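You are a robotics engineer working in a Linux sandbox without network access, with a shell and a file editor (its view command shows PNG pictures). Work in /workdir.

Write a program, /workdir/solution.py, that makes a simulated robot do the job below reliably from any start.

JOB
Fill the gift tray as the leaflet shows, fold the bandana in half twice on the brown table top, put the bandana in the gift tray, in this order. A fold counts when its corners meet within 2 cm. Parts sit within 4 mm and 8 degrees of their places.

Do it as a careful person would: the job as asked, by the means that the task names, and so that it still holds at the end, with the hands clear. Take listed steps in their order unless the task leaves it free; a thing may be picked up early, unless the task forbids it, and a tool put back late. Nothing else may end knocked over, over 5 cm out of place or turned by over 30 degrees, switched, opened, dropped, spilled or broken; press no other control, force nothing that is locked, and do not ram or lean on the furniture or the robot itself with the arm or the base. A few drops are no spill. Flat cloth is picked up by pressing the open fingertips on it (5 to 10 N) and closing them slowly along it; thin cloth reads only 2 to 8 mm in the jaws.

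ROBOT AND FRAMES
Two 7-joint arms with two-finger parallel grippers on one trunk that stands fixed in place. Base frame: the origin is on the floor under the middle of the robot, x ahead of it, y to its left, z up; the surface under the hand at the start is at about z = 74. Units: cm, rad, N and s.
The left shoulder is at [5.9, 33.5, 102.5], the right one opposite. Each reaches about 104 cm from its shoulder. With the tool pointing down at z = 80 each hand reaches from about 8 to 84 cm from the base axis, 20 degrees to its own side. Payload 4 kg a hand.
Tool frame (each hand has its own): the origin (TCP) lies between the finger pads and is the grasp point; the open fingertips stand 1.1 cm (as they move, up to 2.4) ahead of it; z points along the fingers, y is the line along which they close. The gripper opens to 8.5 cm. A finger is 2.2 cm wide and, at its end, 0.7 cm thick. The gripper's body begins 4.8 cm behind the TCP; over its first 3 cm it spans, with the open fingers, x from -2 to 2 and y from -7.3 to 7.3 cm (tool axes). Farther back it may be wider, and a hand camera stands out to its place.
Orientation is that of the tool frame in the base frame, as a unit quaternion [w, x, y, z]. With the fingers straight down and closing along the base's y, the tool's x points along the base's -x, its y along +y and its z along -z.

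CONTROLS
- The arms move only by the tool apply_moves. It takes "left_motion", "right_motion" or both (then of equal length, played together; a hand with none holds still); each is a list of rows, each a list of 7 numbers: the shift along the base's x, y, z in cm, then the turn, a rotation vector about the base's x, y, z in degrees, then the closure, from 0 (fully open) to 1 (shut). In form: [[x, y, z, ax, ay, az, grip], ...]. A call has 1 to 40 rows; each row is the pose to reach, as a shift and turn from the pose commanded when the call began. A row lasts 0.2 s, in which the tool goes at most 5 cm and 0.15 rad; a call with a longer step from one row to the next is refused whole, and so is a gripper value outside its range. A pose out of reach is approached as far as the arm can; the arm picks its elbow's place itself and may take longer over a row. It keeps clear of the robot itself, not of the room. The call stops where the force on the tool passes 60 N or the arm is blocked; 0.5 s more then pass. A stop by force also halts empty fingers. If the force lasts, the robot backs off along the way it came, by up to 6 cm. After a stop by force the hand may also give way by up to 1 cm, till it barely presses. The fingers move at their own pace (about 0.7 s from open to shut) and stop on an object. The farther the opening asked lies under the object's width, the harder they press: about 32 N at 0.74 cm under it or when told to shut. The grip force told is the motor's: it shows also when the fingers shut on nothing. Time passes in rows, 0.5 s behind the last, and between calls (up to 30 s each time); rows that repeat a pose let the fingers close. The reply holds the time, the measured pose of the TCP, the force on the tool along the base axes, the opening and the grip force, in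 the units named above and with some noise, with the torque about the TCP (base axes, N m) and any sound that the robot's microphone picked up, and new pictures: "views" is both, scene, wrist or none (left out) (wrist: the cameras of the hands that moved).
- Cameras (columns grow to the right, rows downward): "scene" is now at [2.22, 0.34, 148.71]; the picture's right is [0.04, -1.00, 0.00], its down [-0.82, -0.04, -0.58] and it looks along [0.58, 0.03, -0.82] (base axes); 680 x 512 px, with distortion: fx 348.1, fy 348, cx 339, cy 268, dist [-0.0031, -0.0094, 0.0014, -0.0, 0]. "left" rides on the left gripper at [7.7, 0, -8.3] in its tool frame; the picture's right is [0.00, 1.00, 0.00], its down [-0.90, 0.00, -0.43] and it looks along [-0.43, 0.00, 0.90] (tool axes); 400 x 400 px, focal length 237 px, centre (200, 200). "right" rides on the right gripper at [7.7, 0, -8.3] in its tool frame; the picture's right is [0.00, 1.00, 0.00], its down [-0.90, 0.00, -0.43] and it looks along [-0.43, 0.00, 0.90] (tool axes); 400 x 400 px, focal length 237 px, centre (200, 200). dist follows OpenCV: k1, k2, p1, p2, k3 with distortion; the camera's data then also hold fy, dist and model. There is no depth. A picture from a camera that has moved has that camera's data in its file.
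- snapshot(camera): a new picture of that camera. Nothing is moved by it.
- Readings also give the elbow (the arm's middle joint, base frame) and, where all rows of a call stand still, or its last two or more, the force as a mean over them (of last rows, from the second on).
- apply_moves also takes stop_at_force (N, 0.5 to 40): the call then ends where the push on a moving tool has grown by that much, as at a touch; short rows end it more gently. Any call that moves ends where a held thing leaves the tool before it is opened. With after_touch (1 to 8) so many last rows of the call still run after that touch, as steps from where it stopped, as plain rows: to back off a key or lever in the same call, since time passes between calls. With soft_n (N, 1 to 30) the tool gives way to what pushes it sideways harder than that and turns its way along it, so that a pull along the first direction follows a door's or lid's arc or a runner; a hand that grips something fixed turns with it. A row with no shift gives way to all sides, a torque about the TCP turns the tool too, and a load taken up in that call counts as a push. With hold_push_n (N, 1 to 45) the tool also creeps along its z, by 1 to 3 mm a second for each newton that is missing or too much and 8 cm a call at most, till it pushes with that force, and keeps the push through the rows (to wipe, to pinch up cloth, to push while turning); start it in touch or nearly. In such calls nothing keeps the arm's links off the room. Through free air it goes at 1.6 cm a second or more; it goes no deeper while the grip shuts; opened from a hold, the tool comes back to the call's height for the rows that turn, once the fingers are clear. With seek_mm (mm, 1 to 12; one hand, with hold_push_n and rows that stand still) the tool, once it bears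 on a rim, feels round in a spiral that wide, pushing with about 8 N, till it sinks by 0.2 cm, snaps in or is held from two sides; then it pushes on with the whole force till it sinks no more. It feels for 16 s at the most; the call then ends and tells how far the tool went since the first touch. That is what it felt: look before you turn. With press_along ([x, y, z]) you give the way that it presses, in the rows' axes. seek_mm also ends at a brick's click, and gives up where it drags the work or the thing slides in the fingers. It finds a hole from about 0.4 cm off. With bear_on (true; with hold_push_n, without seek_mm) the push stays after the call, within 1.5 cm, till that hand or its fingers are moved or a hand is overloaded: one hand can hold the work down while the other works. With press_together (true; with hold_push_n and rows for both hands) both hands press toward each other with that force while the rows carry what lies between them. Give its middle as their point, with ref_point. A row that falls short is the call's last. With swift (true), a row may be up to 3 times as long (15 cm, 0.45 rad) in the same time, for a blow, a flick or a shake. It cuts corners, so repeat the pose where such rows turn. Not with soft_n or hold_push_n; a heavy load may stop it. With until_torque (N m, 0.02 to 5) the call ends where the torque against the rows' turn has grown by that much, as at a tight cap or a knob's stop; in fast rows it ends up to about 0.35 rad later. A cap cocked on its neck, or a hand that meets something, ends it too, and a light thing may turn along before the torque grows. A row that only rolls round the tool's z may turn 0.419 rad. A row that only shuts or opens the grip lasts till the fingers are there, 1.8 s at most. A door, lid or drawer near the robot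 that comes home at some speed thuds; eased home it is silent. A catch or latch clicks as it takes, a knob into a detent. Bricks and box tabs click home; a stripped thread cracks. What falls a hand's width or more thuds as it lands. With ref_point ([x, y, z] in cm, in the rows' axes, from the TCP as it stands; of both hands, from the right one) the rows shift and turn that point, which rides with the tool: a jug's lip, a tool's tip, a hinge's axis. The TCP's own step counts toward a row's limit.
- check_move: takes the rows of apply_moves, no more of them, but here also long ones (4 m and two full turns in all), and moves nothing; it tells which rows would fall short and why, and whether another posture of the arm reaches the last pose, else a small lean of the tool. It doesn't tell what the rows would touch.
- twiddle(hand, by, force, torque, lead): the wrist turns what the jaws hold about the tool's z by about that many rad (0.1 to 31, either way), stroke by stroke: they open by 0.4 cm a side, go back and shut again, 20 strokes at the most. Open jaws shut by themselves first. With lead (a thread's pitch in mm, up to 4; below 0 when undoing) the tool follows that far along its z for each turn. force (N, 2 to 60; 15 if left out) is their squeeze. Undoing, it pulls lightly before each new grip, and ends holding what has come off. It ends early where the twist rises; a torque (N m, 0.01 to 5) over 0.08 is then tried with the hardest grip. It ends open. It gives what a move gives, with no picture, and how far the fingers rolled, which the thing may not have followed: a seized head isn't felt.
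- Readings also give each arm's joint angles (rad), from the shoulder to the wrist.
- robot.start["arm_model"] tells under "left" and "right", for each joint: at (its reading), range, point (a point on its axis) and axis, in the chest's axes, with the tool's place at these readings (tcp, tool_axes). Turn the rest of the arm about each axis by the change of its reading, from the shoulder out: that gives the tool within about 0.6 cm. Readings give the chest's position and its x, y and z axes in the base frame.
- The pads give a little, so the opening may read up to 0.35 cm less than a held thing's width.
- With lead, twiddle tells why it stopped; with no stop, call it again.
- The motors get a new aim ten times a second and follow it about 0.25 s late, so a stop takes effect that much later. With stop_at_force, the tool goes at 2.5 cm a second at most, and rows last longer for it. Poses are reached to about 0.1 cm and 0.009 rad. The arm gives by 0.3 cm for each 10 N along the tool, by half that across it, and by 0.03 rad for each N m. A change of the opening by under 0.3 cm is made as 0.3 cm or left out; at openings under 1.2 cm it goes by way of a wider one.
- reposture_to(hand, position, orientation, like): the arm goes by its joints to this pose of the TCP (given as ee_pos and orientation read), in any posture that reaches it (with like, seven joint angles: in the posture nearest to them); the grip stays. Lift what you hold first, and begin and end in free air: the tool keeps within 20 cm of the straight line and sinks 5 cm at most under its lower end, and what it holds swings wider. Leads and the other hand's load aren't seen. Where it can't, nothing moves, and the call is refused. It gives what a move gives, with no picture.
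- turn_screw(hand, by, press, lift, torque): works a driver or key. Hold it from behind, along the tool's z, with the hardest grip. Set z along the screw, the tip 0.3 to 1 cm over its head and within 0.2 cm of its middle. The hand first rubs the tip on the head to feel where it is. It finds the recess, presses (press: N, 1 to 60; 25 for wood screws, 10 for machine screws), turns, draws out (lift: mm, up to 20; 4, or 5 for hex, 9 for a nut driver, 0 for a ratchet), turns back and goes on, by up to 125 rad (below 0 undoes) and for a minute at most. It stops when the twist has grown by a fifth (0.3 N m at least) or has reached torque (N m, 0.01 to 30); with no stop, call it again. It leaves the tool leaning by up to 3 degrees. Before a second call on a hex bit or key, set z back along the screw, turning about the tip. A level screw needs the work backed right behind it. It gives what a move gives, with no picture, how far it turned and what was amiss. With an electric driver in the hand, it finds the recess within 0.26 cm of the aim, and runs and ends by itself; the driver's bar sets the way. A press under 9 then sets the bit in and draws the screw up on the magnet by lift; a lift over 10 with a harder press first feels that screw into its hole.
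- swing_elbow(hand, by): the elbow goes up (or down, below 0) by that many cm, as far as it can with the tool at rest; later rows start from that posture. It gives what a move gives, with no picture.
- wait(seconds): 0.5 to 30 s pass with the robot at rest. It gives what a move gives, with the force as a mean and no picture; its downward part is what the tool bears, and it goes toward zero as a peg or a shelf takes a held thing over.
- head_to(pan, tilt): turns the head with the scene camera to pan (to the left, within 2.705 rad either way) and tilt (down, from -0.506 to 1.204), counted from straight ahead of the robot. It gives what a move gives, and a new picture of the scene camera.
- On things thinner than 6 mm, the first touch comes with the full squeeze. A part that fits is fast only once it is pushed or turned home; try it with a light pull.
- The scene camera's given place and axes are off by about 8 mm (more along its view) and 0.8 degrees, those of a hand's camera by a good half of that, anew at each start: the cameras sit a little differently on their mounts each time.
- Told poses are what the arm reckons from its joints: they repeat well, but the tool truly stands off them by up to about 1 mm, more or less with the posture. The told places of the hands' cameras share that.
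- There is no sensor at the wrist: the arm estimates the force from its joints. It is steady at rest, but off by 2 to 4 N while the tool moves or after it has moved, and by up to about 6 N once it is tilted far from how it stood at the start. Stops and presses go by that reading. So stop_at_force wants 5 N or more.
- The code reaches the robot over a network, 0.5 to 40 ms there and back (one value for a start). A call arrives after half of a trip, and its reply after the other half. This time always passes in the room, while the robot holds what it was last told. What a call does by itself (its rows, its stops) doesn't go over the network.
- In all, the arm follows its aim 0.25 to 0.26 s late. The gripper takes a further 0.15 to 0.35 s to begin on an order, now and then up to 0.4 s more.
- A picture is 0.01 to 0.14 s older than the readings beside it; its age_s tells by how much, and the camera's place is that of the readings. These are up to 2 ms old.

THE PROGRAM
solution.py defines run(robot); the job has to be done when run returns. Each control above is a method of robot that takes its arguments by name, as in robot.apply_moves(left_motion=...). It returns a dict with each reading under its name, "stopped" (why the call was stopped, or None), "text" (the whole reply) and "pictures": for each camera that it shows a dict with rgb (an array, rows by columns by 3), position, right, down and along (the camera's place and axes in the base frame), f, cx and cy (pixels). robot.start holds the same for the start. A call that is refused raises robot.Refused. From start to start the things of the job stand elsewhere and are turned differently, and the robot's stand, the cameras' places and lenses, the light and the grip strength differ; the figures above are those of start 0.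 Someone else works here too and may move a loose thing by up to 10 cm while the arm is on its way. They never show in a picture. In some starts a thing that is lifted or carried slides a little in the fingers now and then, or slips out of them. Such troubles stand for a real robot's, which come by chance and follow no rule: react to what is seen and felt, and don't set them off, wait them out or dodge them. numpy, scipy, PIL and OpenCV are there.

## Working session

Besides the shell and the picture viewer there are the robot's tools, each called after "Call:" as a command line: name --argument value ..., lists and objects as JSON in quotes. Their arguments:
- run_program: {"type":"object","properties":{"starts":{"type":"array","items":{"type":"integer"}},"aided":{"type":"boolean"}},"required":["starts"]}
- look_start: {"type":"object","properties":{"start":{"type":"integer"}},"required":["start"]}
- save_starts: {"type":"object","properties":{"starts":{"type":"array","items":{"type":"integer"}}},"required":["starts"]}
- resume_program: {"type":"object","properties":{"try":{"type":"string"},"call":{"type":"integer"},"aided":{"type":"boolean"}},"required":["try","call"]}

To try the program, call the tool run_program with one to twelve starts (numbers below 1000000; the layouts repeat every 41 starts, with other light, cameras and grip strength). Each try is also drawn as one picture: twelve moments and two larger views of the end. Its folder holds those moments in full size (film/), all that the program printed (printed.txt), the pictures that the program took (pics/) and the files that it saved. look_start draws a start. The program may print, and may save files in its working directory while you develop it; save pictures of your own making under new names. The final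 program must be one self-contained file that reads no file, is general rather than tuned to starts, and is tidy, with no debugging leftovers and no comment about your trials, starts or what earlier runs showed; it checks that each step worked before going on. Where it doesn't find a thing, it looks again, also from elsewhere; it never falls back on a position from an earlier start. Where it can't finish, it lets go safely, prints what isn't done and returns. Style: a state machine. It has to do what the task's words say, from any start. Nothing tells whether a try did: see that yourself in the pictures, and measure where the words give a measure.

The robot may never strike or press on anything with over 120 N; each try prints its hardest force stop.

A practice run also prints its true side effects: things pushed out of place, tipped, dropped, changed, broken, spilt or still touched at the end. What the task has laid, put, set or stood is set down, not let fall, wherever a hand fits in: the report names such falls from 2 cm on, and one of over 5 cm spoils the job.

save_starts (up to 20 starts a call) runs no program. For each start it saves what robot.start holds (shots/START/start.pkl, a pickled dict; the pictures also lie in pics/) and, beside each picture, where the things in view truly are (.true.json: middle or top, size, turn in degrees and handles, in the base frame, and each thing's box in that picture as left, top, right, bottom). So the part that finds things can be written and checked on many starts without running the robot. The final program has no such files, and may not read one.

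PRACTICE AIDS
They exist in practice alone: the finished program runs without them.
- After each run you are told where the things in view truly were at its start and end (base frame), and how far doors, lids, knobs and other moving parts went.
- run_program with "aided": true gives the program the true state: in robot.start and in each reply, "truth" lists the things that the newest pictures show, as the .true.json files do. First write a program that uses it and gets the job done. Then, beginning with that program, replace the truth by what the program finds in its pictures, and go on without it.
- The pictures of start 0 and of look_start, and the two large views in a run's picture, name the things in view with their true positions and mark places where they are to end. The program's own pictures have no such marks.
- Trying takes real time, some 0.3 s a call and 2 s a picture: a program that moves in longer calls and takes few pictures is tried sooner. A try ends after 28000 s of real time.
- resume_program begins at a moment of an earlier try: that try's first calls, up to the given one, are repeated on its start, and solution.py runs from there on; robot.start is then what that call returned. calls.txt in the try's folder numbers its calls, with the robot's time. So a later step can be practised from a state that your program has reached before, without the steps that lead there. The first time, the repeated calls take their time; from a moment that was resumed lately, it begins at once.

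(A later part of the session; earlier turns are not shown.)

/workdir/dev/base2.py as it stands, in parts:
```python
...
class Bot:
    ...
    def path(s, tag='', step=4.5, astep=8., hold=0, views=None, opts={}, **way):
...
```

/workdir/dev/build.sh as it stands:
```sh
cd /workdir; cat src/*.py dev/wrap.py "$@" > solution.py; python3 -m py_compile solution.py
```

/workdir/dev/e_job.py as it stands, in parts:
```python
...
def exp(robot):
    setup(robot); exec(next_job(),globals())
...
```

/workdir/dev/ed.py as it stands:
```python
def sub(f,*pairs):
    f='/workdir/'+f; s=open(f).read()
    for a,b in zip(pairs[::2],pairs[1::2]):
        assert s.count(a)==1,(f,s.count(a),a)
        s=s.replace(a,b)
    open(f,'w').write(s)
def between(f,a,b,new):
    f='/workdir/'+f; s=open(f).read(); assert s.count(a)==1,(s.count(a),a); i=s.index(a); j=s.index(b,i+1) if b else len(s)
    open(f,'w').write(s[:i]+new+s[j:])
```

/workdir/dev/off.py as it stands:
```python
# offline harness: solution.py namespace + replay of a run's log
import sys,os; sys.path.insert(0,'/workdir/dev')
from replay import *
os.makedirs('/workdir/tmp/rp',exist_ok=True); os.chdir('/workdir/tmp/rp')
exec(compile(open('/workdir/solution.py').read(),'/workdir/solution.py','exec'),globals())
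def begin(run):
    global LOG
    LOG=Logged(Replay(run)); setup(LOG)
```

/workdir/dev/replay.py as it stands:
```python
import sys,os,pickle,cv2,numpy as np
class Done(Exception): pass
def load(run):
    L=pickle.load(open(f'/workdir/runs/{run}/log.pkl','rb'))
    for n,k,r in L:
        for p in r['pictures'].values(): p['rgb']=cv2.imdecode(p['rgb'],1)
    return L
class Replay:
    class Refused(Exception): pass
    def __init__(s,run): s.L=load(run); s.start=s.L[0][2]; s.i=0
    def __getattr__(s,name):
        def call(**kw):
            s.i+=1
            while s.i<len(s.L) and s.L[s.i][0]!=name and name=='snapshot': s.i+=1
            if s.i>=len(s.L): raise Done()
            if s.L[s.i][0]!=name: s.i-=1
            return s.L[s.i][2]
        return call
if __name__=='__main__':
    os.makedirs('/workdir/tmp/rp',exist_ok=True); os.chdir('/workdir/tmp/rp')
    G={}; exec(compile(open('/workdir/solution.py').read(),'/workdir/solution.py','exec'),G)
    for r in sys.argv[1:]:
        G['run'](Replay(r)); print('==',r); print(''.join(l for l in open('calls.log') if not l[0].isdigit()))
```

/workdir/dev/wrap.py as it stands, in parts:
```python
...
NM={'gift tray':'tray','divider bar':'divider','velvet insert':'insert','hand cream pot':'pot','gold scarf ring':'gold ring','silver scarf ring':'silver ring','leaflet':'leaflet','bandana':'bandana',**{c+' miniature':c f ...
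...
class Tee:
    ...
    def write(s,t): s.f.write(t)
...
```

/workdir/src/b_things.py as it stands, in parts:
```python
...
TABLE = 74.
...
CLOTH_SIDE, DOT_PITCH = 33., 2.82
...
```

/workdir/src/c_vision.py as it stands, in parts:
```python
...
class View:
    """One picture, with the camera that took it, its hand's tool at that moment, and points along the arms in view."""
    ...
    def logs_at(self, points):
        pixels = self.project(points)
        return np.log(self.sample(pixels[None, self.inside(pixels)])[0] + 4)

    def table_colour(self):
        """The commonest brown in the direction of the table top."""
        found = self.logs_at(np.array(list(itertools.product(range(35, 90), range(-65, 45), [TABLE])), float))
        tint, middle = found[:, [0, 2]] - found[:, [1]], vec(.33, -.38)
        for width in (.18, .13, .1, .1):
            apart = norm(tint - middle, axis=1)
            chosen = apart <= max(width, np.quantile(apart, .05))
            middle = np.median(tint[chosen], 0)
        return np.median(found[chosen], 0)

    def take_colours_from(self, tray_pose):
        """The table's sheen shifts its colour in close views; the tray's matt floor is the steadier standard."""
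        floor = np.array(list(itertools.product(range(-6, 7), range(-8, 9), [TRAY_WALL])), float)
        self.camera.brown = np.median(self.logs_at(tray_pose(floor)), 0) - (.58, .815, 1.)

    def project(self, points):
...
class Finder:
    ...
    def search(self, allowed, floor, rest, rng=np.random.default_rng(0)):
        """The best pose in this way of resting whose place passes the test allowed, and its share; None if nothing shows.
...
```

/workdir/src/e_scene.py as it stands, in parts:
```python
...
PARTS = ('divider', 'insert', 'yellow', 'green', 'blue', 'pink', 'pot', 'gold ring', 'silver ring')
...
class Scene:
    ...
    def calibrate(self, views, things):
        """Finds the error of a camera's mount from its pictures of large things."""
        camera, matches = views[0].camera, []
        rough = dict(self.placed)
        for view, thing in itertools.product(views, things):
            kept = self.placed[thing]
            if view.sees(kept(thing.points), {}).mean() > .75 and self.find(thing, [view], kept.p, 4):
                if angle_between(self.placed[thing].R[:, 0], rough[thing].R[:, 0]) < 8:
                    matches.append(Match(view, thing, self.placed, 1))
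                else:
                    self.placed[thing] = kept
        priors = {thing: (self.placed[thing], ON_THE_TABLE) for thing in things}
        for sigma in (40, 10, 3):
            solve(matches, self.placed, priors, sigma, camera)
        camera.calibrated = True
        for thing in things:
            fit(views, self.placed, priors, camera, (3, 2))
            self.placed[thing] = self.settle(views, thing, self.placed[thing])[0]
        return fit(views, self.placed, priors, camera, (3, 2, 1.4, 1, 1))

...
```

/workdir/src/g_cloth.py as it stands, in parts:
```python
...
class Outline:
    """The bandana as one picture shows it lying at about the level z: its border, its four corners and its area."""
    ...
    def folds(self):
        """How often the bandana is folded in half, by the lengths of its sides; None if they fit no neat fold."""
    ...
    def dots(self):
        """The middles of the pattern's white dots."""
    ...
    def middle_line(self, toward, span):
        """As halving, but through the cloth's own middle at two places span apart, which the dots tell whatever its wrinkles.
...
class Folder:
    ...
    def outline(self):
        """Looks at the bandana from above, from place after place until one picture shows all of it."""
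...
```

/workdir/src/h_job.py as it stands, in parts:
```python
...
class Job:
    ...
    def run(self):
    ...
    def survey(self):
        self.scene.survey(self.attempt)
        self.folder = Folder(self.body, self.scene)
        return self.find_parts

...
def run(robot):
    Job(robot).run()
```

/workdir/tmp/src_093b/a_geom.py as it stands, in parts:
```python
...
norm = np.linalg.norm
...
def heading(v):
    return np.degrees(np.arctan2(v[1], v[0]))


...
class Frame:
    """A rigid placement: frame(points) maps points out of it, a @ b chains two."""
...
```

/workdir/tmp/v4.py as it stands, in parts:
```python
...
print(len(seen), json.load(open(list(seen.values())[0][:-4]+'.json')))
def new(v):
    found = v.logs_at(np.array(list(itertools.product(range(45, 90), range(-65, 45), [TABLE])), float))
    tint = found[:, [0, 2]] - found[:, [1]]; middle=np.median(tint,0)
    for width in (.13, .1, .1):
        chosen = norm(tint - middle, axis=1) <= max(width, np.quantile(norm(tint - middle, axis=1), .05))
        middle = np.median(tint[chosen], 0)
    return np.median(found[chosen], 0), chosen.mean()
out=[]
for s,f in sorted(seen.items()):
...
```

```bash
cd /workdir && cat > tmp/ed1.py <<'E'
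import re
s=open('/workdir/tmp/v4.py').read()
a=s.index('def new(v)'); b=s.index('out=[]')
s=s[:a]+'''def new(v):
    found = v.logs_at(np.array(list(itertools.product(range(35, 90), range(-65, 45), [TABLE])), float))
    tint = found[:, [0, 2]] - found[:, [1]]
    near = norm(tint[::20, None] - tint, axis=2) < .1
    score=near.sum(1) * np.exp(-(norm(tint[::20] - (.33, -.38), axis=1) / .4) ** 2)
    k=np.argmax(score); other=score[norm(tint[::20]-tint[::20][k],axis=1)>.22].max()
    return np.median(found[near[k]], 0), other/score[k]
'''+s[b:]
open('/workdir/tmp/v4.py','w').write(s)
E
python3 tmp/ed1.py; python3 tmp/v4.py
```

```text
87 {'position': [2.25, -0.79, 148.76], 'right': [-0.1009, -0.9949, 0.0], 'down': [-0.809, 0.082, -0.5821], 'along': [0.5791, -0.0587, -0.8131], 'f': 325.6, 'cx': 339.0, 'cy': 268.0, 'fy': 325.5, 'dist': [-0.0031, -0.0094, 0.0014, -0.0, 0], 'model': 'radial', 'age_s': 0.044}
[ 0.25 -0.52  3.85  0.09] [ 0.49 -0.31  4.71  0.37] [ 0.34 -0.39  4.48  0.19] [0.04 0.04 0.13 0.05]
[[256.     0.49  -0.52   4.28   0.28  -0.52  -0.77  -0.99]]
[[ 256.      0.49   -0.52    4.28    0.28   -0.52   -0.77   -0.99]
 [  47.      0.4    -0.47    3.85    0.25    0.      0.      0.  ]
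 [ 219.      0.42   -0.44    4.53    0.18    0.      0.01    0.01]
 [ 259.      0.39   -0.46    4.32    0.3    -0.      0.      0.  ]
 [1019.      0.4    -0.44    4.39    0.37   -0.      0.      0.  ]
 [   1.      0.38   -0.45    4.58    0.27    0.      0.      0.  ]
 [ 229.      0.39   -0.44    4.39    0.2     0.      0.      0.  ]
 [ 241.      0.36   -0.46    4.3     0.26   -0.      0.      0.  ]]
```

```bash
cd /workdir && cat > tmp/ed1.py <<'E'
s=open('/workdir/src/c_vision.py').read()
a=s.index("    def table_colour(self):"); b=s.index("    def take_colours_from")
s=s[:a]+'''    def table_colour(self):
        """The commonest colour in the direction of the table top; one far from brown counts less."""
        found = self.logs_at(np.array(list(itertools.product(range(35, 90), range(-65, 45), [TABLE])), float))
        tints = found[:, [0, 2]] - found[:, [1]]
        alike_to = norm(tints[::20, None] - tints, axis=2) < .1
        brownness = np.exp(-(norm(tints[::20] - (.34, -.39), axis=1) / .4) ** 2)
        return np.median(found[alike_to[np.argmax(alike_to.sum(1) * brownness)]], 0)

'''+s[b:]
open('/workdir/src/c_vision.py','w').write(s)
E
python3 tmp/ed1.py; cat >> dev/e_job.py <<'E'
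def scout():
    """survey only, against the truth"""
    def done():
        T=LOG.truth; worst=[]
        for t,p in scene.placed.items():
            if t.name in T and t.name!='leaflet':
                u=T[t.name]; per=360/len(t.spins); a=(heading(p.R[:,0])-u['yaw']+per/2)%per-per/2 if per>20 else 0
                if norm(p.p[:2]-u['centre'][:2])>.22 or abs(a)>4: worst.append('%s %.2f %.0f'%(t.name,norm(p.p[:2]-u['centre'][:2]),a))
        print('! END scout',LOG.n,worst)
        o=J.folder.outline(); line,w,slack=o.middle_line(180,8*DOT_PITCH); c=np.array(T['bandana']['own_corners'])
        print('! END cloth',o.folds(),len(o.dots()),'%.1f'%max(norm(c[:,:2]-k[:2],axis=1).min() for k in o.corners))
    J.fetch_tray=done; global audit; audit=lambda:None
    J.run()
E
sh dev/build.sh dev/e_job.py; yes 'scout()' | head -12 > tmp/queue.txt
```

```text
(no output)
```

Call:
run_program --starts '[256,1000,1001,1002,1003,1004,1005,1006,1007,1008,1009,1010]' --aided true

```text
start 256: the program ran to its end; ended at 48 s after 16 calls; force stops 0; side effects: none; picture: runs/134_start256/film.png
truly, at the start (base frame, cm): gift tray middle [60.2, -48.2, 75.5], turned 161.0 degrees; divider bar middle [86.7, -22.6, 75.8], turned -109.0 degrees; velvet insert middle [69.5, -19.4, 77.3], turned -87.0 degrees; yellow miniature middle [58.5, -19.6, 76.5], turned -17.0 degrees; green miniature middle [54.6, 0.8, 76.5], turned 80.0 degrees; blue miniature middle [50.6, -10.2, 76.5], turned -160.0 degrees; pink miniature middle [68.7, -5.0, 76.5], turned -153.0 degrees; hand cream pot middle [49.4, -4.7, 75.6], turned 12.0 degrees; gold scarf ring middle [62.9, -1.9, 74.7], turned -7.0 degrees; silver scarf ring middle [50.3, -18.7, 74.7], turned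 -49.0 degrees; bandana middle [67.7, 30.0, 74.2], its own corners [[55.8, 49.5, 74.2], [47.8, 18.8, 74.1], [79.1, 9.7, 74.3], [87.9, 41.6, 74.1]], 94% lying open; brown table top top [80.5, -3.0, 74.0], turned -90.0 degrees; gift tray top [61.4, -44.6, 74.4], turned 161.0 degrees
truly, at the end (base frame, cm): gift tray middle [60.2, -48.2, 75.5], turned 161.0 degrees; divider bar middle [86.7, -22.6, 75.8], turned -109.0 degrees; velvet insert middle [69.5, -19.4, 77.3], turned -87.0 degrees; yellow miniature middle [58.5, -19.6, 76.5], turned -17.0 degrees; green miniature middle [54.6, 0.8, 76.5], turned 80.0 degrees; blue miniature middle [50.6, -10.2, 76.5], turned -160.0 degrees; pink miniature middle [68.7, -5.0, 76.5], turned -153.0 degrees; hand cream pot middle [49.4, -4.7, 75.6], turned 12.0 degrees; gold scarf ring middle [62.9, -1.9, 74.7], turned -7.0 degrees; silver scarf ring middle [50.3, -18.7, 74.7], turned -49.0 degrees; bandana middle [67.7, 30.0, 74.2], its own corners [[55.8, 49.5, 74.2], [47.8, 18.8, 74.1], [79.1, 9.7, 74.3], [87.9, 41.6, 74.1]], 94% lying open; brown table top top [80.5, -3.0, 74.0], turned -90.0 degrees; gift tray top [61.4, -44.6, 74.4], turned 161.0 degrees
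ok
! END scout 14 []
! END cloth 0 41 1.1

start 1000: the program ran to its end; ended at 54 s after 16 calls; force stops 0; side effects: none; picture: runs/134_start1000/film.png
truly, at the start (base frame, cm): gift tray middle [68.5, -52.2, 75.5], turned 162.0 degrees; divider bar middle [79.5, -14.0, 75.8], turned 94.0 degrees; velvet insert middle [66.1, -21.8, 77.3], turned -92.0 degrees; yellow miniature middle [70.1, -3.1, 76.5], turned 1.0 degrees; green miniature middle [49.0, -12.9, 76.5], turned -26.0 degrees; blue miniature middle [57.0, -7.7, 76.5], turned 171.0 degrees; pink miniature middle [71.5, -6.9, 76.5], turned 145.0 degrees; hand cream pot middle [57.4, -30.4, 75.6], turned 122.0 degrees; gold scarf ring middle [54.9, -13.9, 74.7], turned -158.0 degrees; silver scarf ring middle [55.7, -22.6, 74.7], turned -134.0 degrees; bandana middle [63.6, 16.2, 74.2], its own corners [[47.9, 32.8, 74.2], [46.5, 1.1, 74.1], [79.0, -1.3, 74.3], [80.9, 31.8, 74.1]], 94% lying open; brown table top top [80.5, -13.0, 74.0], turned -90.0 degrees; gift tray top [69.7, -48.6, 74.4], turned 162.0 degrees
truly, at the end (base frame, cm): gift tray middle [68.5, -52.2, 75.5], turned 162.0 degrees; divider bar middle [79.5, -14.0, 75.8], turned 94.0 degrees; velvet insert middle [66.1, -21.8, 77.3], turned -92.0 degrees; yellow miniature middle [70.1, -3.1, 76.5], turned 1.0 degrees; green miniature middle [49.0, -12.9, 76.5], turned -26.0 degrees; blue miniature middle [57.0, -7.7, 76.5], turned 171.0 degrees; pink miniature middle [71.5, -6.9, 76.5], turned 145.0 degrees; hand cream pot middle [57.4, -30.4, 75.6], turned 122.0 degrees; gold scarf ring middle [54.9, -13.9, 74.7], turned -158.0 degrees; silver scarf ring middle [55.7, -22.6, 74.7], turned -134.0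 degrees; bandana middle [63.6, 16.2, 74.2], its own corners [[47.9, 32.8, 74.2], [46.5, 1.1, 74.1], [79.0, -1.3, 74.3], [80.9, 31.8, 74.1]], 94% lying open; brown table top top [80.5, -13.0, 74.0], turned -90.0 degrees; gift tray top [69.7, -48.6, 74.4], turned 162.0 degrees
ok
! END scout 14 []
! END cloth 0 41 1.2

start 1001: the program ran to its end; ended at 54 s after 16 calls; force stops 0; side effects: none; picture: runs/134_start1001/film.png
truly, at the start (base frame, cm): gift tray middle [71.4, -57.4, 75.5], turned -89.0 degrees; divider bar middle [76.0, -24.7, 75.8], turned -90.0 degrees; velvet insert middle [69.7, -24.6, 77.3], turned -84.0 degrees; yellow miniature middle [85.3, -30.4, 76.5], turned -98.0 degrees; green miniature middle [58.8, -25.0, 76.5], turned 34.0 degrees; blue miniature middle [60.2, -35.0, 76.5], turned 168.0 degrees; pink miniature middle [56.1, -32.0, 76.5], turned -107.0 degrees; hand cream pot middle [71.4, -38.6, 75.6], turned -8.0 degrees; gold scarf ring middle [55.6, -11.0, 74.7], turned -148.0 degrees; silver scarf ring middle [78.3, -10.1, 74.7], turned 68.0 degrees; bandana middle [62.7, 13.2, 74.2], its own corners [[44.3, 26.8, 74.2], [48.5, -4.7, 74.1], [80.9, -1.3, 74.3], [77.1, 31.5, 74.1]], 94% lying open; brown table top top [80.5, -18.0, 74.0], turned -90.0 degrees; gift tray top [67.6, -57.4, 74.4], turned -89.0 degrees
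truly, at the end (base frame, cm): gift tray middle [71.4, -57.4, 75.5], turned -89.0 degrees; divider bar middle [76.0, -24.7, 75.8], turned -90.0 degrees; velvet insert middle [69.7, -24.6, 77.3], turned -84.0 degrees; yellow miniature middle [85.3, -30.4, 76.5], turned -98.0 degrees; green miniature middle [58.8, -25.0, 76.5], turned 34.0 degrees; blue miniature middle [60.2, -35.0, 76.5], turned 168.0 degrees; pink miniature middle [56.1, -32.0, 76.5], turned -107.0 degrees; hand cream pot middle [71.4, -38.6, 75.6], turned -8.0 degrees; gold scarf ring middle [55.6, -11.0, 74.7], turned -148.0 degrees; silver scarf ring middle [78.3, -10.1, 74.7], turned 68.0 degrees; bandana middle [62.7, 13.2, 74.2], its own corners [[44.3, 26.8, 74.2], [48.5, -4.7, 74.1], [80.9, -1.3, 74.3], [77.1, 31.5, 74.1]], 94% lying open; brown table top top [80.5, -18.0, 74.0], turned -90.0 degrees; gift tray top [67.6, -57.4, 74.4], turned -89.0 degrees
ok
! END scout 14 []
! END cloth 0 40 1.3

start 1002: the program ran to its end; ended at 53 s after 16 calls; force stops 0; side effects: none; picture: runs/134_start1002/film.png
truly, at the start (base frame, cm): gift tray middle [56.1, -55.6, 75.5], turned -116.0 degrees; divider bar middle [63.5, -25.3, 75.8], turned -89.0 degrees; velvet insert middle [56.6, -21.8, 77.3], turned -81.0 degrees; yellow miniature middle [52.8, -8.9, 76.5], turned -4.0 degrees; green miniature middle [67.6, -27.8, 76.5], turned 66.0 degrees; blue miniature middle [47.2, -24.1, 76.5], turned 167.0 degrees; pink miniature middle [53.9, -34.9, 76.5], turned 163.0 degrees; hand cream pot middle [45.5, -11.4, 75.6], turned -158.0 degrees; gold scarf ring middle [36.1, -33.3, 74.7], turned -47.0 degrees; silver scarf ring middle [69.0, -33.0, 74.7], turned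 -145.0 degrees; bandana middle [53.9, 11.7, 74.2], its own corners [[37.3, 27.3, 74.2], [37.7, -4.4, 74.1], [70.3, -4.8, 74.3], [70.3, 28.2, 74.1]], 94% lying open; brown table top top [70.5, -18.0, 74.0], turned -90.0 degrees; gift tray top [52.6, -54.0, 74.4], turned -116.0 degrees
truly, at the end (base frame, cm): gift tray middle [56.1, -55.6, 75.5], turned -116.0 degrees; divider bar middle [63.5, -25.3, 75.8], turned -89.0 degrees; velvet insert middle [56.6, -21.8, 77.3], turned -81.0 degrees; yellow miniature middle [52.8, -8.9, 76.5], turned -4.0 degrees; green miniature middle [67.6, -27.8, 76.5], turned 66.0 degrees; blue miniature middle [47.2, -24.1, 76.5], turned 167.0 degrees; pink miniature middle [53.9, -34.9, 76.5], turned 163.0 degrees; hand cream pot middle [45.5, -11.4, 75.6], turned -158.0 degrees; gold scarf ring middle [36.1, -33.3, 74.7], turned -47.0 degrees; silver scarf ring middle [69.0, -33.0, 74.7], turned -145.0 degrees; bandana middle [53.9, 11.7, 74.2], its own corners [[37.3, 27.3, 74.2], [37.7, -4.4, 74.1], [70.3, -4.8, 74.3], [70.3, 28.2, 74.1]], 94% lying open; brown table top top [70.5, -18.0, 74.0], turned -90.0 degrees; gift tray top [52.6, -54.0, 74.4], turned -116.0 degrees
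ok
! END scout 14 ['yellow 0.09 4']
! END cloth 0 40 1.2

start 1003: the program ran to its end; ended at 49 s after 16 calls; force stops 0; side effects: none; picture: runs/134_start1003/film.png
truly, at the start (base frame, cm): gift tray middle [60.8, -50.2, 75.5], turned 160.0 degrees; divider bar middle [72.4, -8.7, 75.8], turned -92.0 degrees; velvet insert middle [60.9, -13.9, 77.3], turned -76.0 degrees; yellow miniature middle [50.8, -16.1, 76.5], turned -26.0 degrees; green miniature middle [47.4, -5.8, 76.5], turned 6.0 degrees; blue miniature middle [45.9, -20.4, 76.5], turned -55.0 degrees; pink miniature middle [41.1, -17.5, 76.5], turned 39.0 degrees; hand cream pot middle [41.7, -1.6, 75.6], turned 32.0 degrees; gold scarf ring middle [41.8, -10.7, 74.7], turned -152.0 degrees; silver scarf ring middle [48.1, -10.5, 74.7], turned -9.0 degrees; bandana middle [60.4, 23.7, 74.2], its own corners [[42.5, 37.9, 74.2], [45.6, 6.3, 74.1], [78.1, 8.6, 74.3], [75.4, 41.5, 74.1]], 94% lying open; brown table top top [70.5, -8.0, 74.0], turned -90.0 degrees; gift tray top [62.1, -46.7, 74.4], turned 160.0 degrees
truly, at the end (base frame, cm): gift tray middle [60.8, -50.2, 75.5], turned 160.0 degrees; divider bar middle [72.4, -8.7, 75.8], turned -92.0 degrees; velvet insert middle [60.9, -13.9, 77.3], turned -76.0 degrees; yellow miniature middle [50.8, -16.1, 76.5], turned -26.0 degrees; green miniature middle [47.4, -5.8, 76.5], turned 6.0 degrees; blue miniature middle [45.9, -20.4, 76.5], turned -55.0 degrees; pink miniature middle [41.1, -17.5, 76.5], turned 39.0 degrees; hand cream pot middle [41.7, -1.6, 75.6], turned 32.0 degrees; gold scarf ring middle [41.8, -10.7, 74.7], turned -152.0 degrees; silver scarf ring middle [48.1, -10.5, 74.7], turned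 -9.0 degrees; bandana middle [60.4, 23.7, 74.2], its own corners [[42.5, 37.9, 74.2], [45.6, 6.3, 74.1], [78.1, 8.6, 74.3], [75.4, 41.5, 74.1]], 94% lying open; brown table top top [70.5, -8.0, 74.0], turned -90.0 degrees; gift tray top [62.1, -46.7, 74.4], turned 160.0 degrees
ok
! END scout 14 []
! END cloth 0 40 1.0

start 1004: the program ran to its end; ended at 58 s after 19 calls; force stops 0; side effects: none; picture: runs/134_start1004/film.png
truly, at the start (base frame, cm): gift tray middle [50.8, -41.7, 75.5], turned 1.0 degrees; divider bar middle [59.5, -5.8, 75.8], turned -86.0 degrees; velvet insert middle [51.9, -10.6, 77.3], turned 102.0 degrees; yellow miniature middle [66.3, -18.5, 76.5], turned 159.0 degrees; green miniature middle [37.0, -15.1, 76.5], turned 73.0 degrees; blue miniature middle [49.0, 3.4, 76.5], turned 105.0 degrees; pink miniature middle [41.1, -13.4, 76.5], turned -114.0 degrees; hand cream pot middle [34.4, 2.1, 75.6], turned 113.0 degrees; gold scarf ring middle [35.0, -6.9, 74.7], turned 161.0 degrees; silver scarf ring middle [65.1, -5.0, 74.7], turned 76.0 degrees; bandana middle [50.7, 31.3, 74.2], its own corners [[30.8, 42.5, 74.2], [38.9, 11.8, 74.1], [70.6, 19.2, 74.3], [62.6, 51.3, 74.1]], 94% lying open; brown table top top [65.5, -3.0, 74.0], turned -90.0 degrees; gift tray top [50.9, -45.5, 74.4], turned 1.0 degrees
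truly, at the end (base frame, cm): gift tray middle [50.8, -41.7, 75.5], turned 1.0 degrees; divider bar middle [59.5, -5.8, 75.8], turned -86.0 degrees; velvet insert middle [51.9, -10.6, 77.3], turned 102.0 degrees; yellow miniature middle [66.3, -18.5, 76.5], turned 159.0 degrees; green miniature middle [37.0, -15.1, 76.5], turned 73.0 degrees; blue miniature middle [49.0, 3.4, 76.5], turned 105.0 degrees; pink miniature middle [41.1, -13.4, 76.5], turned -114.0 degrees; hand cream pot middle [34.4, 2.1, 75.6], turned 113.0 degrees; gold scarf ring middle [35.0, -6.9, 74.7], turned 161.0 degrees; silver scarf ring middle [65.1, -5.0, 74.7], turned 76.0 degrees; bandana middle [50.7, 31.3, 74.2], its own corners [[30.8, 42.5, 74.2], [38.9, 11.8, 74.1], [70.6, 19.2, 74.3], [62.6, 51.3, 74.1]], 94% lying open; brown table top top [65.5, -3.0, 74.0], turned -90.0 degrees; gift tray top [50.9, -45.5, 74.4], turned 1.0 degrees
ok
! END scout 17 []
! END cloth 0 41 1.2

start 1005: the program ran to its end; ended at 52 s after 16 calls; force stops 0; side effects: none; picture: runs/134_start1005/film.png
truly, at the start (base frame, cm): gift tray middle [61.3, -56.4, 75.5], turned -19.0 degrees; divider bar middle [60.6, -5.7, 75.8], turned -4.0 degrees; velvet insert middle [65.2, -22.6, 77.3], turned 76.0 degrees; yellow miniature middle [77.8, -21.7, 76.5], turned 79.0 degrees; green miniature middle [56.2, -17.1, 76.5], turned 89.0 degrees; blue miniature middle [55.1, -10.3, 76.5], turned 134.0 degrees; pink miniature middle [60.5, -36.6, 76.5], turned 151.0 degrees; hand cream pot middle [42.3, -25.4, 75.6], turned 55.0 degrees; gold scarf ring middle [51.0, -19.7, 74.7], turned 124.0 degrees; silver scarf ring middle [51.7, -24.7, 74.7], turned 171.0 degrees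; bandana middle [60.0, 13.9, 74.2], its own corners [[42.5, 28.6, 74.2], [44.8, -3.0, 74.1], [77.3, -1.6, 74.3], [75.5, 31.4, 74.1]], 94% lying open; brown table top top [75.5, -13.0, 74.0], turned -90.0 degrees; gift tray top [60.0, -60.0, 74.4], turned -19.0 degrees
truly, at the end (base frame, cm): gift tray middle [61.3, -56.4, 75.5], turned -19.0 degrees; divider bar middle [60.6, -5.7, 75.8], turned -4.0 degrees; velvet insert middle [65.2, -22.6, 77.3], turned 76.0 degrees; yellow miniature middle [77.8, -21.7, 76.5], turned 79.0 degrees; green miniature middle [56.2, -17.1, 76.5], turned 89.0 degrees; blue miniature middle [55.1, -10.3, 76.5], turned 134.0 degrees; pink miniature middle [60.5, -36.6, 76.5], turned 151.0 degrees; hand cream pot middle [42.3, -25.4, 75.6], turned 55.0 degrees; gold scarf ring middle [51.0, -19.7, 74.7], turned 124.0 degrees; silver scarf ring middle [51.7, -24.7, 74.7], turned 171.0 degrees; bandana middle [60.0, 13.9, 74.2], its own corners [[42.5, 28.6, 74.2], [44.8, -3.0, 74.1], [77.3, -1.6, 74.3], [75.5, 31.4, 74.1]], 94% lying open; brown table top top [75.5, -13.0, 74.0], turned -90.0 degrees; gift tray top [60.0, -60.0, 74.4], turned -19.0 degrees
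ok
! END scout 14 []
! END cloth 0 40 1.0

start 1006: the program ran to its end; ended at 51 s after 16 calls; force stops 0; side effects: none; picture: runs/134_start1006/film.png
truly, at the start (base frame, cm): gift tray middle [54.9, -48.6, 75.5], turned -91.0 degrees; divider bar middle [74.6, -22.1, 75.8], turned 80.0 degrees; velvet insert middle [61.5, -22.8, 77.3], turned -90.0 degrees; yellow miniature middle [44.6, -32.5, 76.5], turned -69.0 degrees; green miniature middle [52.1, -7.7, 76.5], turned 160.0 degrees; blue miniature middle [68.2, -17.7, 76.5], turned -94.0 degrees; pink miniature middle [51.6, -23.9, 76.5], turned 85.0 degrees; hand cream pot middle [54.5, -17.4, 75.6], turned 20.0 degrees; gold scarf ring middle [48.7, -18.6, 74.7], turned -52.0 degrees; silver scarf ring middle [49.7, -30.3, 74.7], turned -91.0 degrees; bandana middle [63.2, 19.7, 74.2], its own corners [[52.5, 39.9, 74.2], [42.7, 9.7, 74.1], [73.4, -1.3, 74.3], [84.1, 30.0, 74.1]], 94% lying open; brown table top top [75.5, -13.0, 74.0], turned -90.0 degrees; gift tray top [51.1, -48.5, 74.4], turned -91.0 degrees
truly, at the end (base frame, cm): gift tray middle [54.9, -48.6, 75.5], turned -91.0 degrees; divider bar middle [74.6, -22.1, 75.8], turned 80.0 degrees; velvet insert middle [61.5, -22.8, 77.3], turned -90.0 degrees; yellow miniature middle [44.6, -32.5, 76.5], turned -69.0 degrees; green miniature middle [52.1, -7.7, 76.5], turned 160.0 degrees; blue miniature middle [68.2, -17.7, 76.5], turned -94.0 degrees; pink miniature middle [51.6, -23.9, 76.5], turned 85.0 degrees; hand cream pot middle [54.5, -17.4, 75.6], turned 20.0 degrees; gold scarf ring middle [48.7, -18.6, 74.7], turned -52.0 degrees; silver scarf ring middle [49.7, -30.3, 74.7], turned -91.0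 degrees; bandana middle [63.2, 19.7, 74.2], its own corners [[52.5, 39.9, 74.2], [42.7, 9.7, 74.1], [73.4, -1.3, 74.3], [84.1, 30.0, 74.1]], 94% lying open; brown table top top [75.5, -13.0, 74.0], turned -90.0 degrees; gift tray top [51.1, -48.5, 74.4], turned -91.0 degrees
ok
! END scout 14 []
! END cloth 0 40 1.2

start 1007: the program ran to its end; ended at 50 s after 16 calls; force stops 0; side effects: none; picture: runs/134_start1007/film.png
truly, at the start (base frame, cm): gift tray middle [53.0, -50.8, 75.5], turned -112.0 degrees; divider bar middle [51.8, -31.0, 75.8], turned 178.0 degrees; velvet insert middle [49.5, -14.8, 77.3], turned 170.0 degrees; yellow miniature middle [62.3, -26.4, 76.5], turned -133.0 degrees; green miniature middle [37.3, -28.7, 76.5], turned 129.0 degrees; blue miniature middle [45.3, -22.3, 76.5], turned -24.0 degrees; pink miniature middle [33.1, -17.9, 76.5], turned -60.0 degrees; hand cream pot middle [56.7, -25.7, 75.6], turned -141.0 degrees; gold scarf ring middle [67.4, -20.6, 74.7], turned -88.0 degrees; silver scarf ring middle [60.8, -4.4, 74.7], turned 15.0 degrees; bandana middle [50.3, 20.3, 74.2], its own corners [[33.8, 36.1, 74.2], [34.0, 4.3, 74.1], [66.6, 3.6, 74.3], [66.9, 36.7, 74.1]], 94% lying open; brown table top top [65.5, -13.0, 74.0], turned -90.0 degrees; gift tray top [49.5, -49.4, 74.4], turned -112.0 degrees
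truly, at the end (base frame, cm): gift tray middle [53.0, -50.8, 75.5], turned -112.0 degrees; divider bar middle [51.8, -31.0, 75.8], turned 178.0 degrees; velvet insert middle [49.5, -14.8, 77.3], turned 170.0 degrees; yellow miniature middle [62.3, -26.4, 76.5], turned -133.0 degrees; green miniature middle [37.3, -28.7, 76.5], turned 129.0 degrees; blue miniature middle [45.3, -22.3, 76.5], turned -24.0 degrees; pink miniature middle [33.1, -17.9, 76.5], turned -60.0 degrees; hand cream pot middle [56.7, -25.7, 75.6], turned -141.0 degrees; gold scarf ring middle [67.4, -20.6, 74.7], turned -88.0 degrees; silver scarf ring middle [60.8, -4.4, 74.7], turned 15.0 degrees; bandana middle [50.3, 20.3, 74.2], its own corners [[33.8, 36.1, 74.2], [34.0, 4.3, 74.1], [66.6, 3.6, 74.3], [66.9, 36.7, 74.1]], 94% lying open; brown table top top [65.5, -13.0, 74.0], turned -90.0 degrees; gift tray top [49.5, -49.4, 74.4], turned -112.0 degrees
ok
! END scout 14 []
! END cloth 0 41 1.0

start 1008: the program ran to its end; ended at 50 s after 16 calls; force stops 0; side effects: none; picture: runs/134_start1008/film.png
truly, at the start (base frame, cm): gift tray middle [66.5, -36.8, 75.5], turned -18.0 degrees; divider bar middle [82.8, 1.7, 75.8], turned -77.0 degrees; velvet insert middle [69.4, -0.4, 77.3], turned -70.0 degrees; yellow miniature middle [52.8, 0.1, 76.5], turned 79.0 degrees; green miniature middle [59.7, -6.4, 76.5], turned -10.0 degrees; blue miniature middle [57.8, -0.6, 76.5], turned -94.0 degrees; pink miniature middle [57.4, -14.4, 76.5], turned 97.0 degrees; hand cream pot middle [50.8, 7.5, 75.6], turned 108.0 degrees; gold scarf ring middle [54.3, -7.6, 74.7], turned -176.0 degrees; silver scarf ring middle [49.7, -12.0, 74.7], turned 96.0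 degrees; bandana middle [69.4, 32.8, 74.2], its own corners [[50.8, 46.0, 74.2], [55.6, 14.6, 74.1], [87.9, 18.6, 74.3], [83.4, 51.4, 74.1]], 94% lying open; brown table top top [80.5, 2.0, 74.0], turned -90.0 degrees; gift tray top [65.3, -40.4, 74.4], turned -18.0 degrees
truly, at the end (base frame, cm): gift tray middle [66.5, -36.8, 75.5], turned -18.0 degrees; divider bar middle [82.8, 1.7, 75.8], turned -77.0 degrees; velvet insert middle [69.4, -0.4, 77.3], turned -70.0 degrees; yellow miniature middle [52.8, 0.1, 76.5], turned 79.0 degrees; green miniature middle [59.7, -6.4, 76.5], turned -10.0 degrees; blue miniature middle [57.8, -0.6, 76.5], turned -94.0 degrees; pink miniature middle [57.4, -14.4, 76.5], turned 97.0 degrees; hand cream pot middle [50.8, 7.5, 75.6], turned 108.0 degrees; gold scarf ring middle [54.3, -7.6, 74.7], turned -176.0 degrees; silver scarf ring middle [49.7, -12.0, 74.7], turned 96.0 degrees; bandana middle [69.4, 32.8, 74.2], its own corners [[50.8, 46.0, 74.2], [55.6, 14.6, 74.1], [87.9, 18.6, 74.3], [83.4, 51.4, 74.1]], 94% lying open; brown table top top [80.5, 2.0, 74.0], turned -90.0 degrees; gift tray top [65.3, -40.4, 74.4], turned -18.0 degrees
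ok
! END scout 14 []
! END cloth 0 40 0.9

start 1009: the program ran to its end; ended at 52 s after 16 calls; force stops 0; side effects: none; picture: runs/134_start1009/film.png
truly, at the start (base frame, cm): gift tray middle [71.8, -50.7, 75.5], turned -75.0 degrees; divider bar middle [85.6, -23.8, 75.8], turned -94.0 degrees; velvet insert middle [71.1, -18.6, 77.3], turned -78.0 degrees; yellow miniature middle [78.6, -28.4, 76.5], turned 80.0 degrees; green miniature middle [50.1, -34.6, 76.5], turned 139.0 degrees; blue miniature middle [56.7, -11.7, 76.5], turned -170.0 degrees; pink miniature middle [59.8, -22.2, 76.5], turned -94.0 degrees; hand cream pot middle [58.3, -32.9, 75.6], turned 0.0 degrees; gold scarf ring middle [53.7, -20.1, 74.7], turned -81.0 degrees; silver scarf ring middle [61.3, -6.4, 74.7], turned -113.0 degrees; bandana middle [70.2, 19.2, 74.2], its own corners [[52.3, 33.4, 74.2], [55.4, 1.8, 74.1], [87.9, 4.1, 74.3], [85.2, 37.0, 74.1]], 94% lying open; brown table top top [85.5, -13.0, 74.0], turned -90.0 degrees; gift tray top [68.2, -51.7, 74.4], turned -75.0 degrees
truly, at the end (base frame, cm): gift tray middle [71.8, -50.7, 75.5], turned -75.0 degrees; divider bar middle [85.6, -23.8, 75.8], turned -94.0 degrees; velvet insert middle [71.1, -18.6, 77.3], turned -78.0 degrees; yellow miniature middle [78.6, -28.4, 76.5], turned 80.0 degrees; green miniature middle [50.1, -34.6, 76.5], turned 139.0 degrees; blue miniature middle [56.7, -11.7, 76.5], turned -170.0 degrees; pink miniature middle [59.8, -22.2, 76.5], turned -94.0 degrees; hand cream pot middle [58.3, -32.9, 75.6], turned 0.0 degrees; gold scarf ring middle [53.7, -20.1, 74.7], turned -81.0 degrees; silver scarf ring middle [61.3, -6.4, 74.7], turned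 -113.0 degrees; bandana middle [70.2, 19.2, 74.2], its own corners [[52.3, 33.4, 74.2], [55.4, 1.8, 74.1], [87.9, 4.1, 74.3], [85.2, 37.0, 74.1]], 94% lying open; brown table top top [85.5, -13.0, 74.0], turned -90.0 degrees; gift tray top [68.2, -51.7, 74.4], turned -75.0 degrees
ok
! END scout 14 []
! END cloth 0 41 1.4

start 1010: the program ran to its end; ended at 52 s after 16 calls; force stops 0; side effects: none; picture: runs/134_start1010/film.png
truly, at the start (base frame, cm): gift tray middle [64.3, -49.5, 75.5], turned 10.0 degrees; divider bar middle [70.6, -17.3, 75.8], turned -68.0 degrees; velvet insert middle [60.8, -21.7, 77.3], turned 96.0 degrees; yellow miniature middle [52.8, -21.2, 76.5], turned 86.0 degrees; green miniature middle [76.3, -29.9, 76.5], turned -157.0 degrees; blue miniature middle [42.5, -33.1, 76.5], turned 136.0 degrees; pink miniature middle [53.4, -13.5, 76.5], turned -26.0 degrees; hand cream pot middle [46.2, -12.5, 75.6], turned -140.0 degrees; gold scarf ring middle [56.8, -7.3, 74.7], turned -176.0 degrees; silver scarf ring middle [47.9, -31.5, 74.7], turned -175.0 degrees; bandana middle [60.8, 19.8, 74.2], its own corners [[40.4, 30.0, 74.2], [49.9, -0.2, 74.1], [81.3, 8.6, 74.3], [71.8, 40.3, 74.1]], 94% lying open; brown table top top [75.5, -13.0, 74.0], turned -90.0 degrees; gift tray top [65.0, -53.2, 74.4], turned 10.0 degrees
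truly, at the end (base frame, cm): gift tray middle [64.3, -49.5, 75.5], turned 10.0 degrees; divider bar middle [70.6, -17.3, 75.8], turned -68.0 degrees; velvet insert middle [60.8, -21.7, 77.3], turned 96.0 degrees; yellow miniature middle [52.8, -21.2, 76.5], turned 86.0 degrees; green miniature middle [76.3, -29.9, 76.5], turned -157.0 degrees; blue miniature middle [42.5, -33.1, 76.5], turned 136.0 degrees; pink miniature middle [53.4, -13.5, 76.5], turned -26.0 degrees; hand cream pot middle [46.2, -12.5, 75.6], turned -140.0 degrees; gold scarf ring middle [56.8, -7.3, 74.7], turned -176.0 degrees; silver scarf ring middle [47.9, -31.5, 74.7], turned -175.0 degrees; bandana middle [60.8, 19.8, 74.2], its own corners [[40.4, 30.0, 74.2], [49.9, -0.2, 74.1], [81.3, 8.6, 74.3], [71.8, 40.3, 74.1]], 94% lying open; brown table top top [75.5, -13.0, 74.0], turned -90.0 degrees; gift tray top [65.0, -53.2, 74.4], turned 10.0 degrees
ok
! END scout 14 ['blue 0.12 5']
! END cloth 0 41 1.0
```

```bash
cd /workdir && cat > tmp/v5.py <<'E'
import glob,pickle,re,numpy as np
np.set_printoptions(precision=2,suppress=True,linewidth=150)
seen={}
for f in sorted(glob.glob('/workdir/runs/*/states.pkl')):
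    s=int(re.search(r'start(\d+)',f)[1])
    if s in seen: continue
    S=pickle.load(open(f,'rb')); st=S[min(S)]; b=st['cams']['right'][2]
    if b is not None: seen[s]=np.r_[s,np.exp(b+(.58,.815,1.))-4,b[0]-b[1],b[2]-b[1], np.exp(st['cams']['scene'][2]+(.58,.815,1.))-4]
A=np.array(list(seen.values())); print(len(A)); print(A.min(0)); print(A.mean(0)); print(A.max(0)); print(A.std(0))
print(A[np.argsort(A[:,1])[[0,1,2,-3,-2,-1]]]); print(A[np.argsort(A[:,4]-A[:,5])[[0,1,-2,-1]]])
E
python3 tmp/v5.py
```

```text
74
[  2.   171.   161.3  130.58   0.08  -0.45 123.82 104.77  77.46]
[289.97 225.18 207.88 174.82   0.31  -0.36 221.32 199.33 162.65]
[1010.    254.83  254.62  237.56    0.4    -0.22  283.7   249.87  210.35]
[312.07  19.29  20.19  21.32   0.05   0.04  26.9   25.68  24.36]
[[1005.    171.    161.3   130.58    0.29   -0.39  188.51  171.16  137.87]
 [  57.    179.35  174.13  154.      0.26   -0.3   230.83  215.92  181.42]
 [ 207.    186.63  175.38  148.57    0.3    -0.35  201.14  185.89  150.1 ]
 [1009.    254.7   235.16  197.07    0.31   -0.36  234.95  213.26  181.09]
 [  16.    254.77  245.11  203.69    0.27   -0.37  225.22  203.26  164.73]
 [ 232.    254.83  247.05  206.55    0.27   -0.36  232.61  206.29  169.97]]
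[[103.   210.08 246.27 237.56   0.08  -0.22 245.38 241.45 209.61]
 [ 99.   251.14 254.37 232.6    0.22  -0.27 283.7  249.87 197.32]
 [219.   225.83 193.84 150.3    0.38  -0.43 248.8  205.98 157.92]
 [246.   202.84 173.59 131.7    0.39  -0.45 208.68 187.82 146.44]]
```

```bash
cd /workdir && cat > tmp/v6.py <<'E'
exec(open('/workdir/dev/off.py').read())
import io,contextlib,time
run,g,blur,noise=sys.argv[1].split(':'); g=np.array(eval(g),float); rng=np.random.default_rng(0)
begin(run)
for n,k,r in LOG.r.L:
    for p in r['pictures'].values():
        im=p['rgb']*g
        if float(blur): im=cv2.GaussianBlur(im,(0,0),float(blur))
        p['rgb']=np.clip(im+rng.normal(size=im.shape)*float(noise),0,255).astype(np.uint8)
f=io.StringIO()
with contextlib.redirect_stdout(f):
    try: scene.survey(0)
    except Exception as e: print('EXC',e)
T={}
for n,k,r in LOG.r.L:
    for t in r.get('truth',[]):
        if 'top' not in t: T.setdefault(NM.get(t['name'],t['name']),t)
bad=[n for n in PARTS if scene.things[n] not in scene.placed]+['%s %.2f'%(t.name,norm(p.p[:2]-T[t.name]['centre'][:2])) for t,p in scene.placed.items() if t.name!='leaflet' and norm(p.p[:2]-T[t.name]['centre'][:2])>.25]
try:
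    o=Outline(View(LOG.r.L[-1][2]['pictures']['right'],body.cameras['right'],Frame((0,0,500)),8.5),74.1); c=(o.whole,round(o.area),len(o.dots()))
except Exception as e: c=e
print(sys.argv[1],bad,[l for l in f.getvalue().split('\n') if l.startswith(('EXC','ribs'))],c)
E
printf '%s\n' 134_start1009:1.15:0:0 134_start1009:1.3:0:0 134_start1003:1.35:0:0 134_start1005:.7:0:2 134_start1005:.55:0:3 134_start1000:1.1,1,.88:0:0 134_start1001:.85,1,1.15:0:0 134_start1002:1:.9:0 134_start1004:1:0:5 134_start1006:.9,1.08,.9:.6:3 134_start256:1.08,1,.92:0:0 134_start1007:1.1,.92,1.1:0:0 | OMP_NUM_THREADS=1 xargs -P 2 -n 1 python3 tmp/v6.py
```

```text
134_start1009:1.3:0:0 ['yellow', 'green', 'blue', 'pink', 'pot', 'gold ring', 'silver ring', 'insert 3.05', 'divider 3.77', 'tray 4.18'] ['EXC the right hand was stopped: the arm fell short'] (np.True_, 985, 41)
134_start1009:1.15:0:0 [] ['ribs 8.657666'] (np.True_, 1017, 41)
134_start1003:1.35:0:0 ['blue'] ['ribs 12.232976'] (np.True_, 995, 1)
134_start1005:.7:0:2 [] ['ribs 19.308325'] (np.True_, 1035, 40)
134_start1005:.55:0:3 [] ['ribs 18.178923'] (np.True_, 1034, 40)
134_start1000:1.1,1,.88:0:0 [] ['ribs 0.0701711'] (np.True_, 1029, 41)
134_start1001:.85,1,1.15:0:0 [] ['ribs 0.0734072'] (np.True_, 1032, 40)
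134_start1002:1:.9:0 [] ['ribs 16.866005'] (np.True_, 1035, 41)
134_start1004:1:0:5 ['silver ring'] ['ribs 19.907597'] (np.True_, 1019, 39)
134_start1006:.9,1.08,.9:.6:3 [] ['ribs 0.062599406'] (np.True_, 1026, 41)
134_start256:1.08,1,.92:0:0 [] ['ribs 0.10913532'] (np.True_, 1034, 41)
134_start1007:1.1,.92,1.1:0:0 [] ['ribs 15.939913'] (np.True_, 1042, 40)
```

```bash
cd /workdir && cat > tmp/ed1.py <<'E'
import sys; sys.path.insert(0,'/workdir/dev')
from ed import *
sub('src/c_vision.py','''the tray's matt floor is the steadier standard."""''','''the tray's matt floor is the steadier standard.

        Where its green or red is overexposed, that is taken from the next colour as in white light."""''',
'''        self.camera.brown = np.median(self.logs_at(tray_pose(floor)), 0) - (.58, .815, 1.)
''','''        cream = np.median(self.logs_at(tray_pose(floor)), 0)
        for channel, lead in ((1, .175), (0, .075)):
            if cream[channel] > np.log(257):
                cream[channel] = max(cream[channel], cream[channel + 1] + lead)
        self.camera.brown = cream - (.58, .815, 1.)
''')
E
python3 tmp/ed1.py; sh dev/build.sh dev/e_job.py; sed -i "s/^print(sys.argv\[1\],bad,/print(sys.argv[1],body.cameras['right'].brown is not None and np.exp(body.cameras['right'].brown+(.58,.815,1)).round(),np.exp(body.cameras['scene'].brown+(.58,.815,1)).round(),bad,/" tmp/v6.py
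printf '%s\n' 134_start1009:1.15:0:0 134_start1009:1.3:0:0 134_start1003:1.35:0:0 134_start1000:1.35:0:0 134_start1007:1.3:0:0 134_start1010:1.3:0:0 | OMP_NUM_THREADS=1 xargs -P 2 -n 1 python3 tmp/v6.py
```

```text
134_start1009:1.3:0:0 [401. 366. 327.] [308. 279. 236.] ['yellow', 'green', 'blue', 'pink', 'pot', 'gold ring', 'silver ring', 'insert 3.05', 'divider 3.77', 'tray 4.18'] ['EXC the right hand was stopped: the arm fell short'] (np.True_, 985, 41)
134_start1009:1.15:0:0 [295. 274. 230.] [273. 247. 210.] [] ['ribs 8.679624'] (np.True_, 1022, 40)
134_start1003:1.35:0:0 [333. 309. 259.] [354. 324. 270.] [] ['ribs 12.25606'] (np.True_, 1039, 41)
134_start1000:1.35:0:0 [277. 257. 213.] [308. 263. 204.] [] ['ribs 0.06810794'] (np.True_, 1023, 41)
134_start1007:1.3:0:0 [292. 271. 227.] [296. 268. 222.] [] ['ribs 0.06002925'] (np.True_, 1042, 41)
134_start1010:1.3:0:0 [313. 290. 243.] [293. 260. 207.] [] ['ribs 0.07012082'] (np.True_, 1031, 38)
```

```bash
cd /workdir && cat > tmp/v7.py <<'E'
import glob,pickle,re,numpy as np
seen={}
for f in sorted(glob.glob('/workdir/runs/*/states.pkl')):
    s=int(re.search(r'start(\d+)',f)[1])
    if s in seen: continue
    S=pickle.load(open(f,'rb')); st=S[min(S)]; t=open(f.replace('states.pkl','calls.log')).read()
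    if not t.startswith('STATE survey') and 'scout' not in t[:30]: continue
    e=[]
    for n in ('insert','divider','tray'):
        m=re.search(r'found %s [\d.]+ \d+ [\d.]+ \[([^\]]*)\]'%n,t)
        if m: e.append(np.linalg.norm(np.array(m[1].split(),float)[:2]-st['placed'][n][0][:2]))
    if len(e)==3: seen[s]=e
A=np.array([[s,*e] for s,e in seen.items()]); np.set_printoptions(precision=1,suppress=True)
print(len(A),A[:,1:].mean(0)); print(A[np.argsort(-A[:,1:].max(1))[:8]])
E
python3 tmp/v7.py
```

```text
51 [1.4 1.5 2.1]
[[ 212.     2.1    2.3   16.8]
 [ 219.     3.3    3.4    5. ]
 [1009.     3.2    3.9    4.5]
 [ 242.     3.3    4.1    3.5]
 [ 236.     0.9    1.     3.2]
 [ 282.     2.7    3.     2.7]
 [ 252.     2.     1.7    2.8]
 [ 243.     2.3    2.6    2.8]]
```

```bash
cd /workdir && sed -i 's/self.find(thing, \[view\], kept.p, 4):/self.find(thing, [view], kept.p, 8):/' src/e_scene.py && sh dev/build.sh dev/e_job.py; ls -d runs/*start219 runs/*start212 runs/*start242; printf '%s\n' 134_start1009:1:0:0 $(basename $(ls -d runs/*start219|head -1)):1:0:0 129_start242:1:0:0 $(basename $(ls -d runs/*start212|head -1)):1:0:0 129_start236:1:0:0 134_start1004:1:0:0 | OMP_NUM_THREADS=1 xargs -P 2 -n 1 python3 tmp/v6.py 2>&1 | cut -c1-200; grep -h 'found tray' $(ls -d runs/*start212|head -1)/calls.log | head -4
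```

```text
runs/121_start212
runs/124_start219
runs/129_start242
134_start1009:1:0:0 [259. 239. 201.] [239. 217. 185.] [] ['ribs 9.105026'] (np.True_, 1022, 41)
124_start219:1:0:0 [230. 198. 154.] [253. 210. 163.] [] ['ribs 7.6651597'] 'right'
121_start212:1:0:0 False [249. 229. 185.] ['yellow', 'green', 'blue', 'pink', 'pot', 'gold ring', 'silver ring', 'insert 2.35', 'divider 2.46', 'tray 2.69'] ["EXC 'right_orientation'"] 'right'
129_start242:1:0:0 [214. 194. 161.] [202. 185. 156.] [] ['ribs 12.188967'] 'right'
134_start1004:1:0:0 [304. 282. 237.] [263. 230. 185.] ['yellow', 'green', 'blue', 'pink', 'pot', 'gold ring', 'silver ring', 'tray 2.76'] ['EXC the pictures do not agree with one another'] (np.True_, 
129_start236:1:0:0 [196. 180. 152.] [206. 186. 153.] [] ['ribs 17.483507'] 'right'
  found tray 0.96 67 0.39 [ 90.07 -38.5   74.  ] -72.4 [-0. -0.  1.]
  found tray 0.88 32 0.18 [ 94.14 -85.    74.  ] 164.3 [-0. -0.  1.]
  found tray 0.93 60 0.34 [108.93 -20.02  74.  ] -104.4 [-0. -0.  1.]
  found tray 0.97 97 0.55 [ 74.53 -41.74  74.  ] -86.3 [-0.  0.  1.]
```

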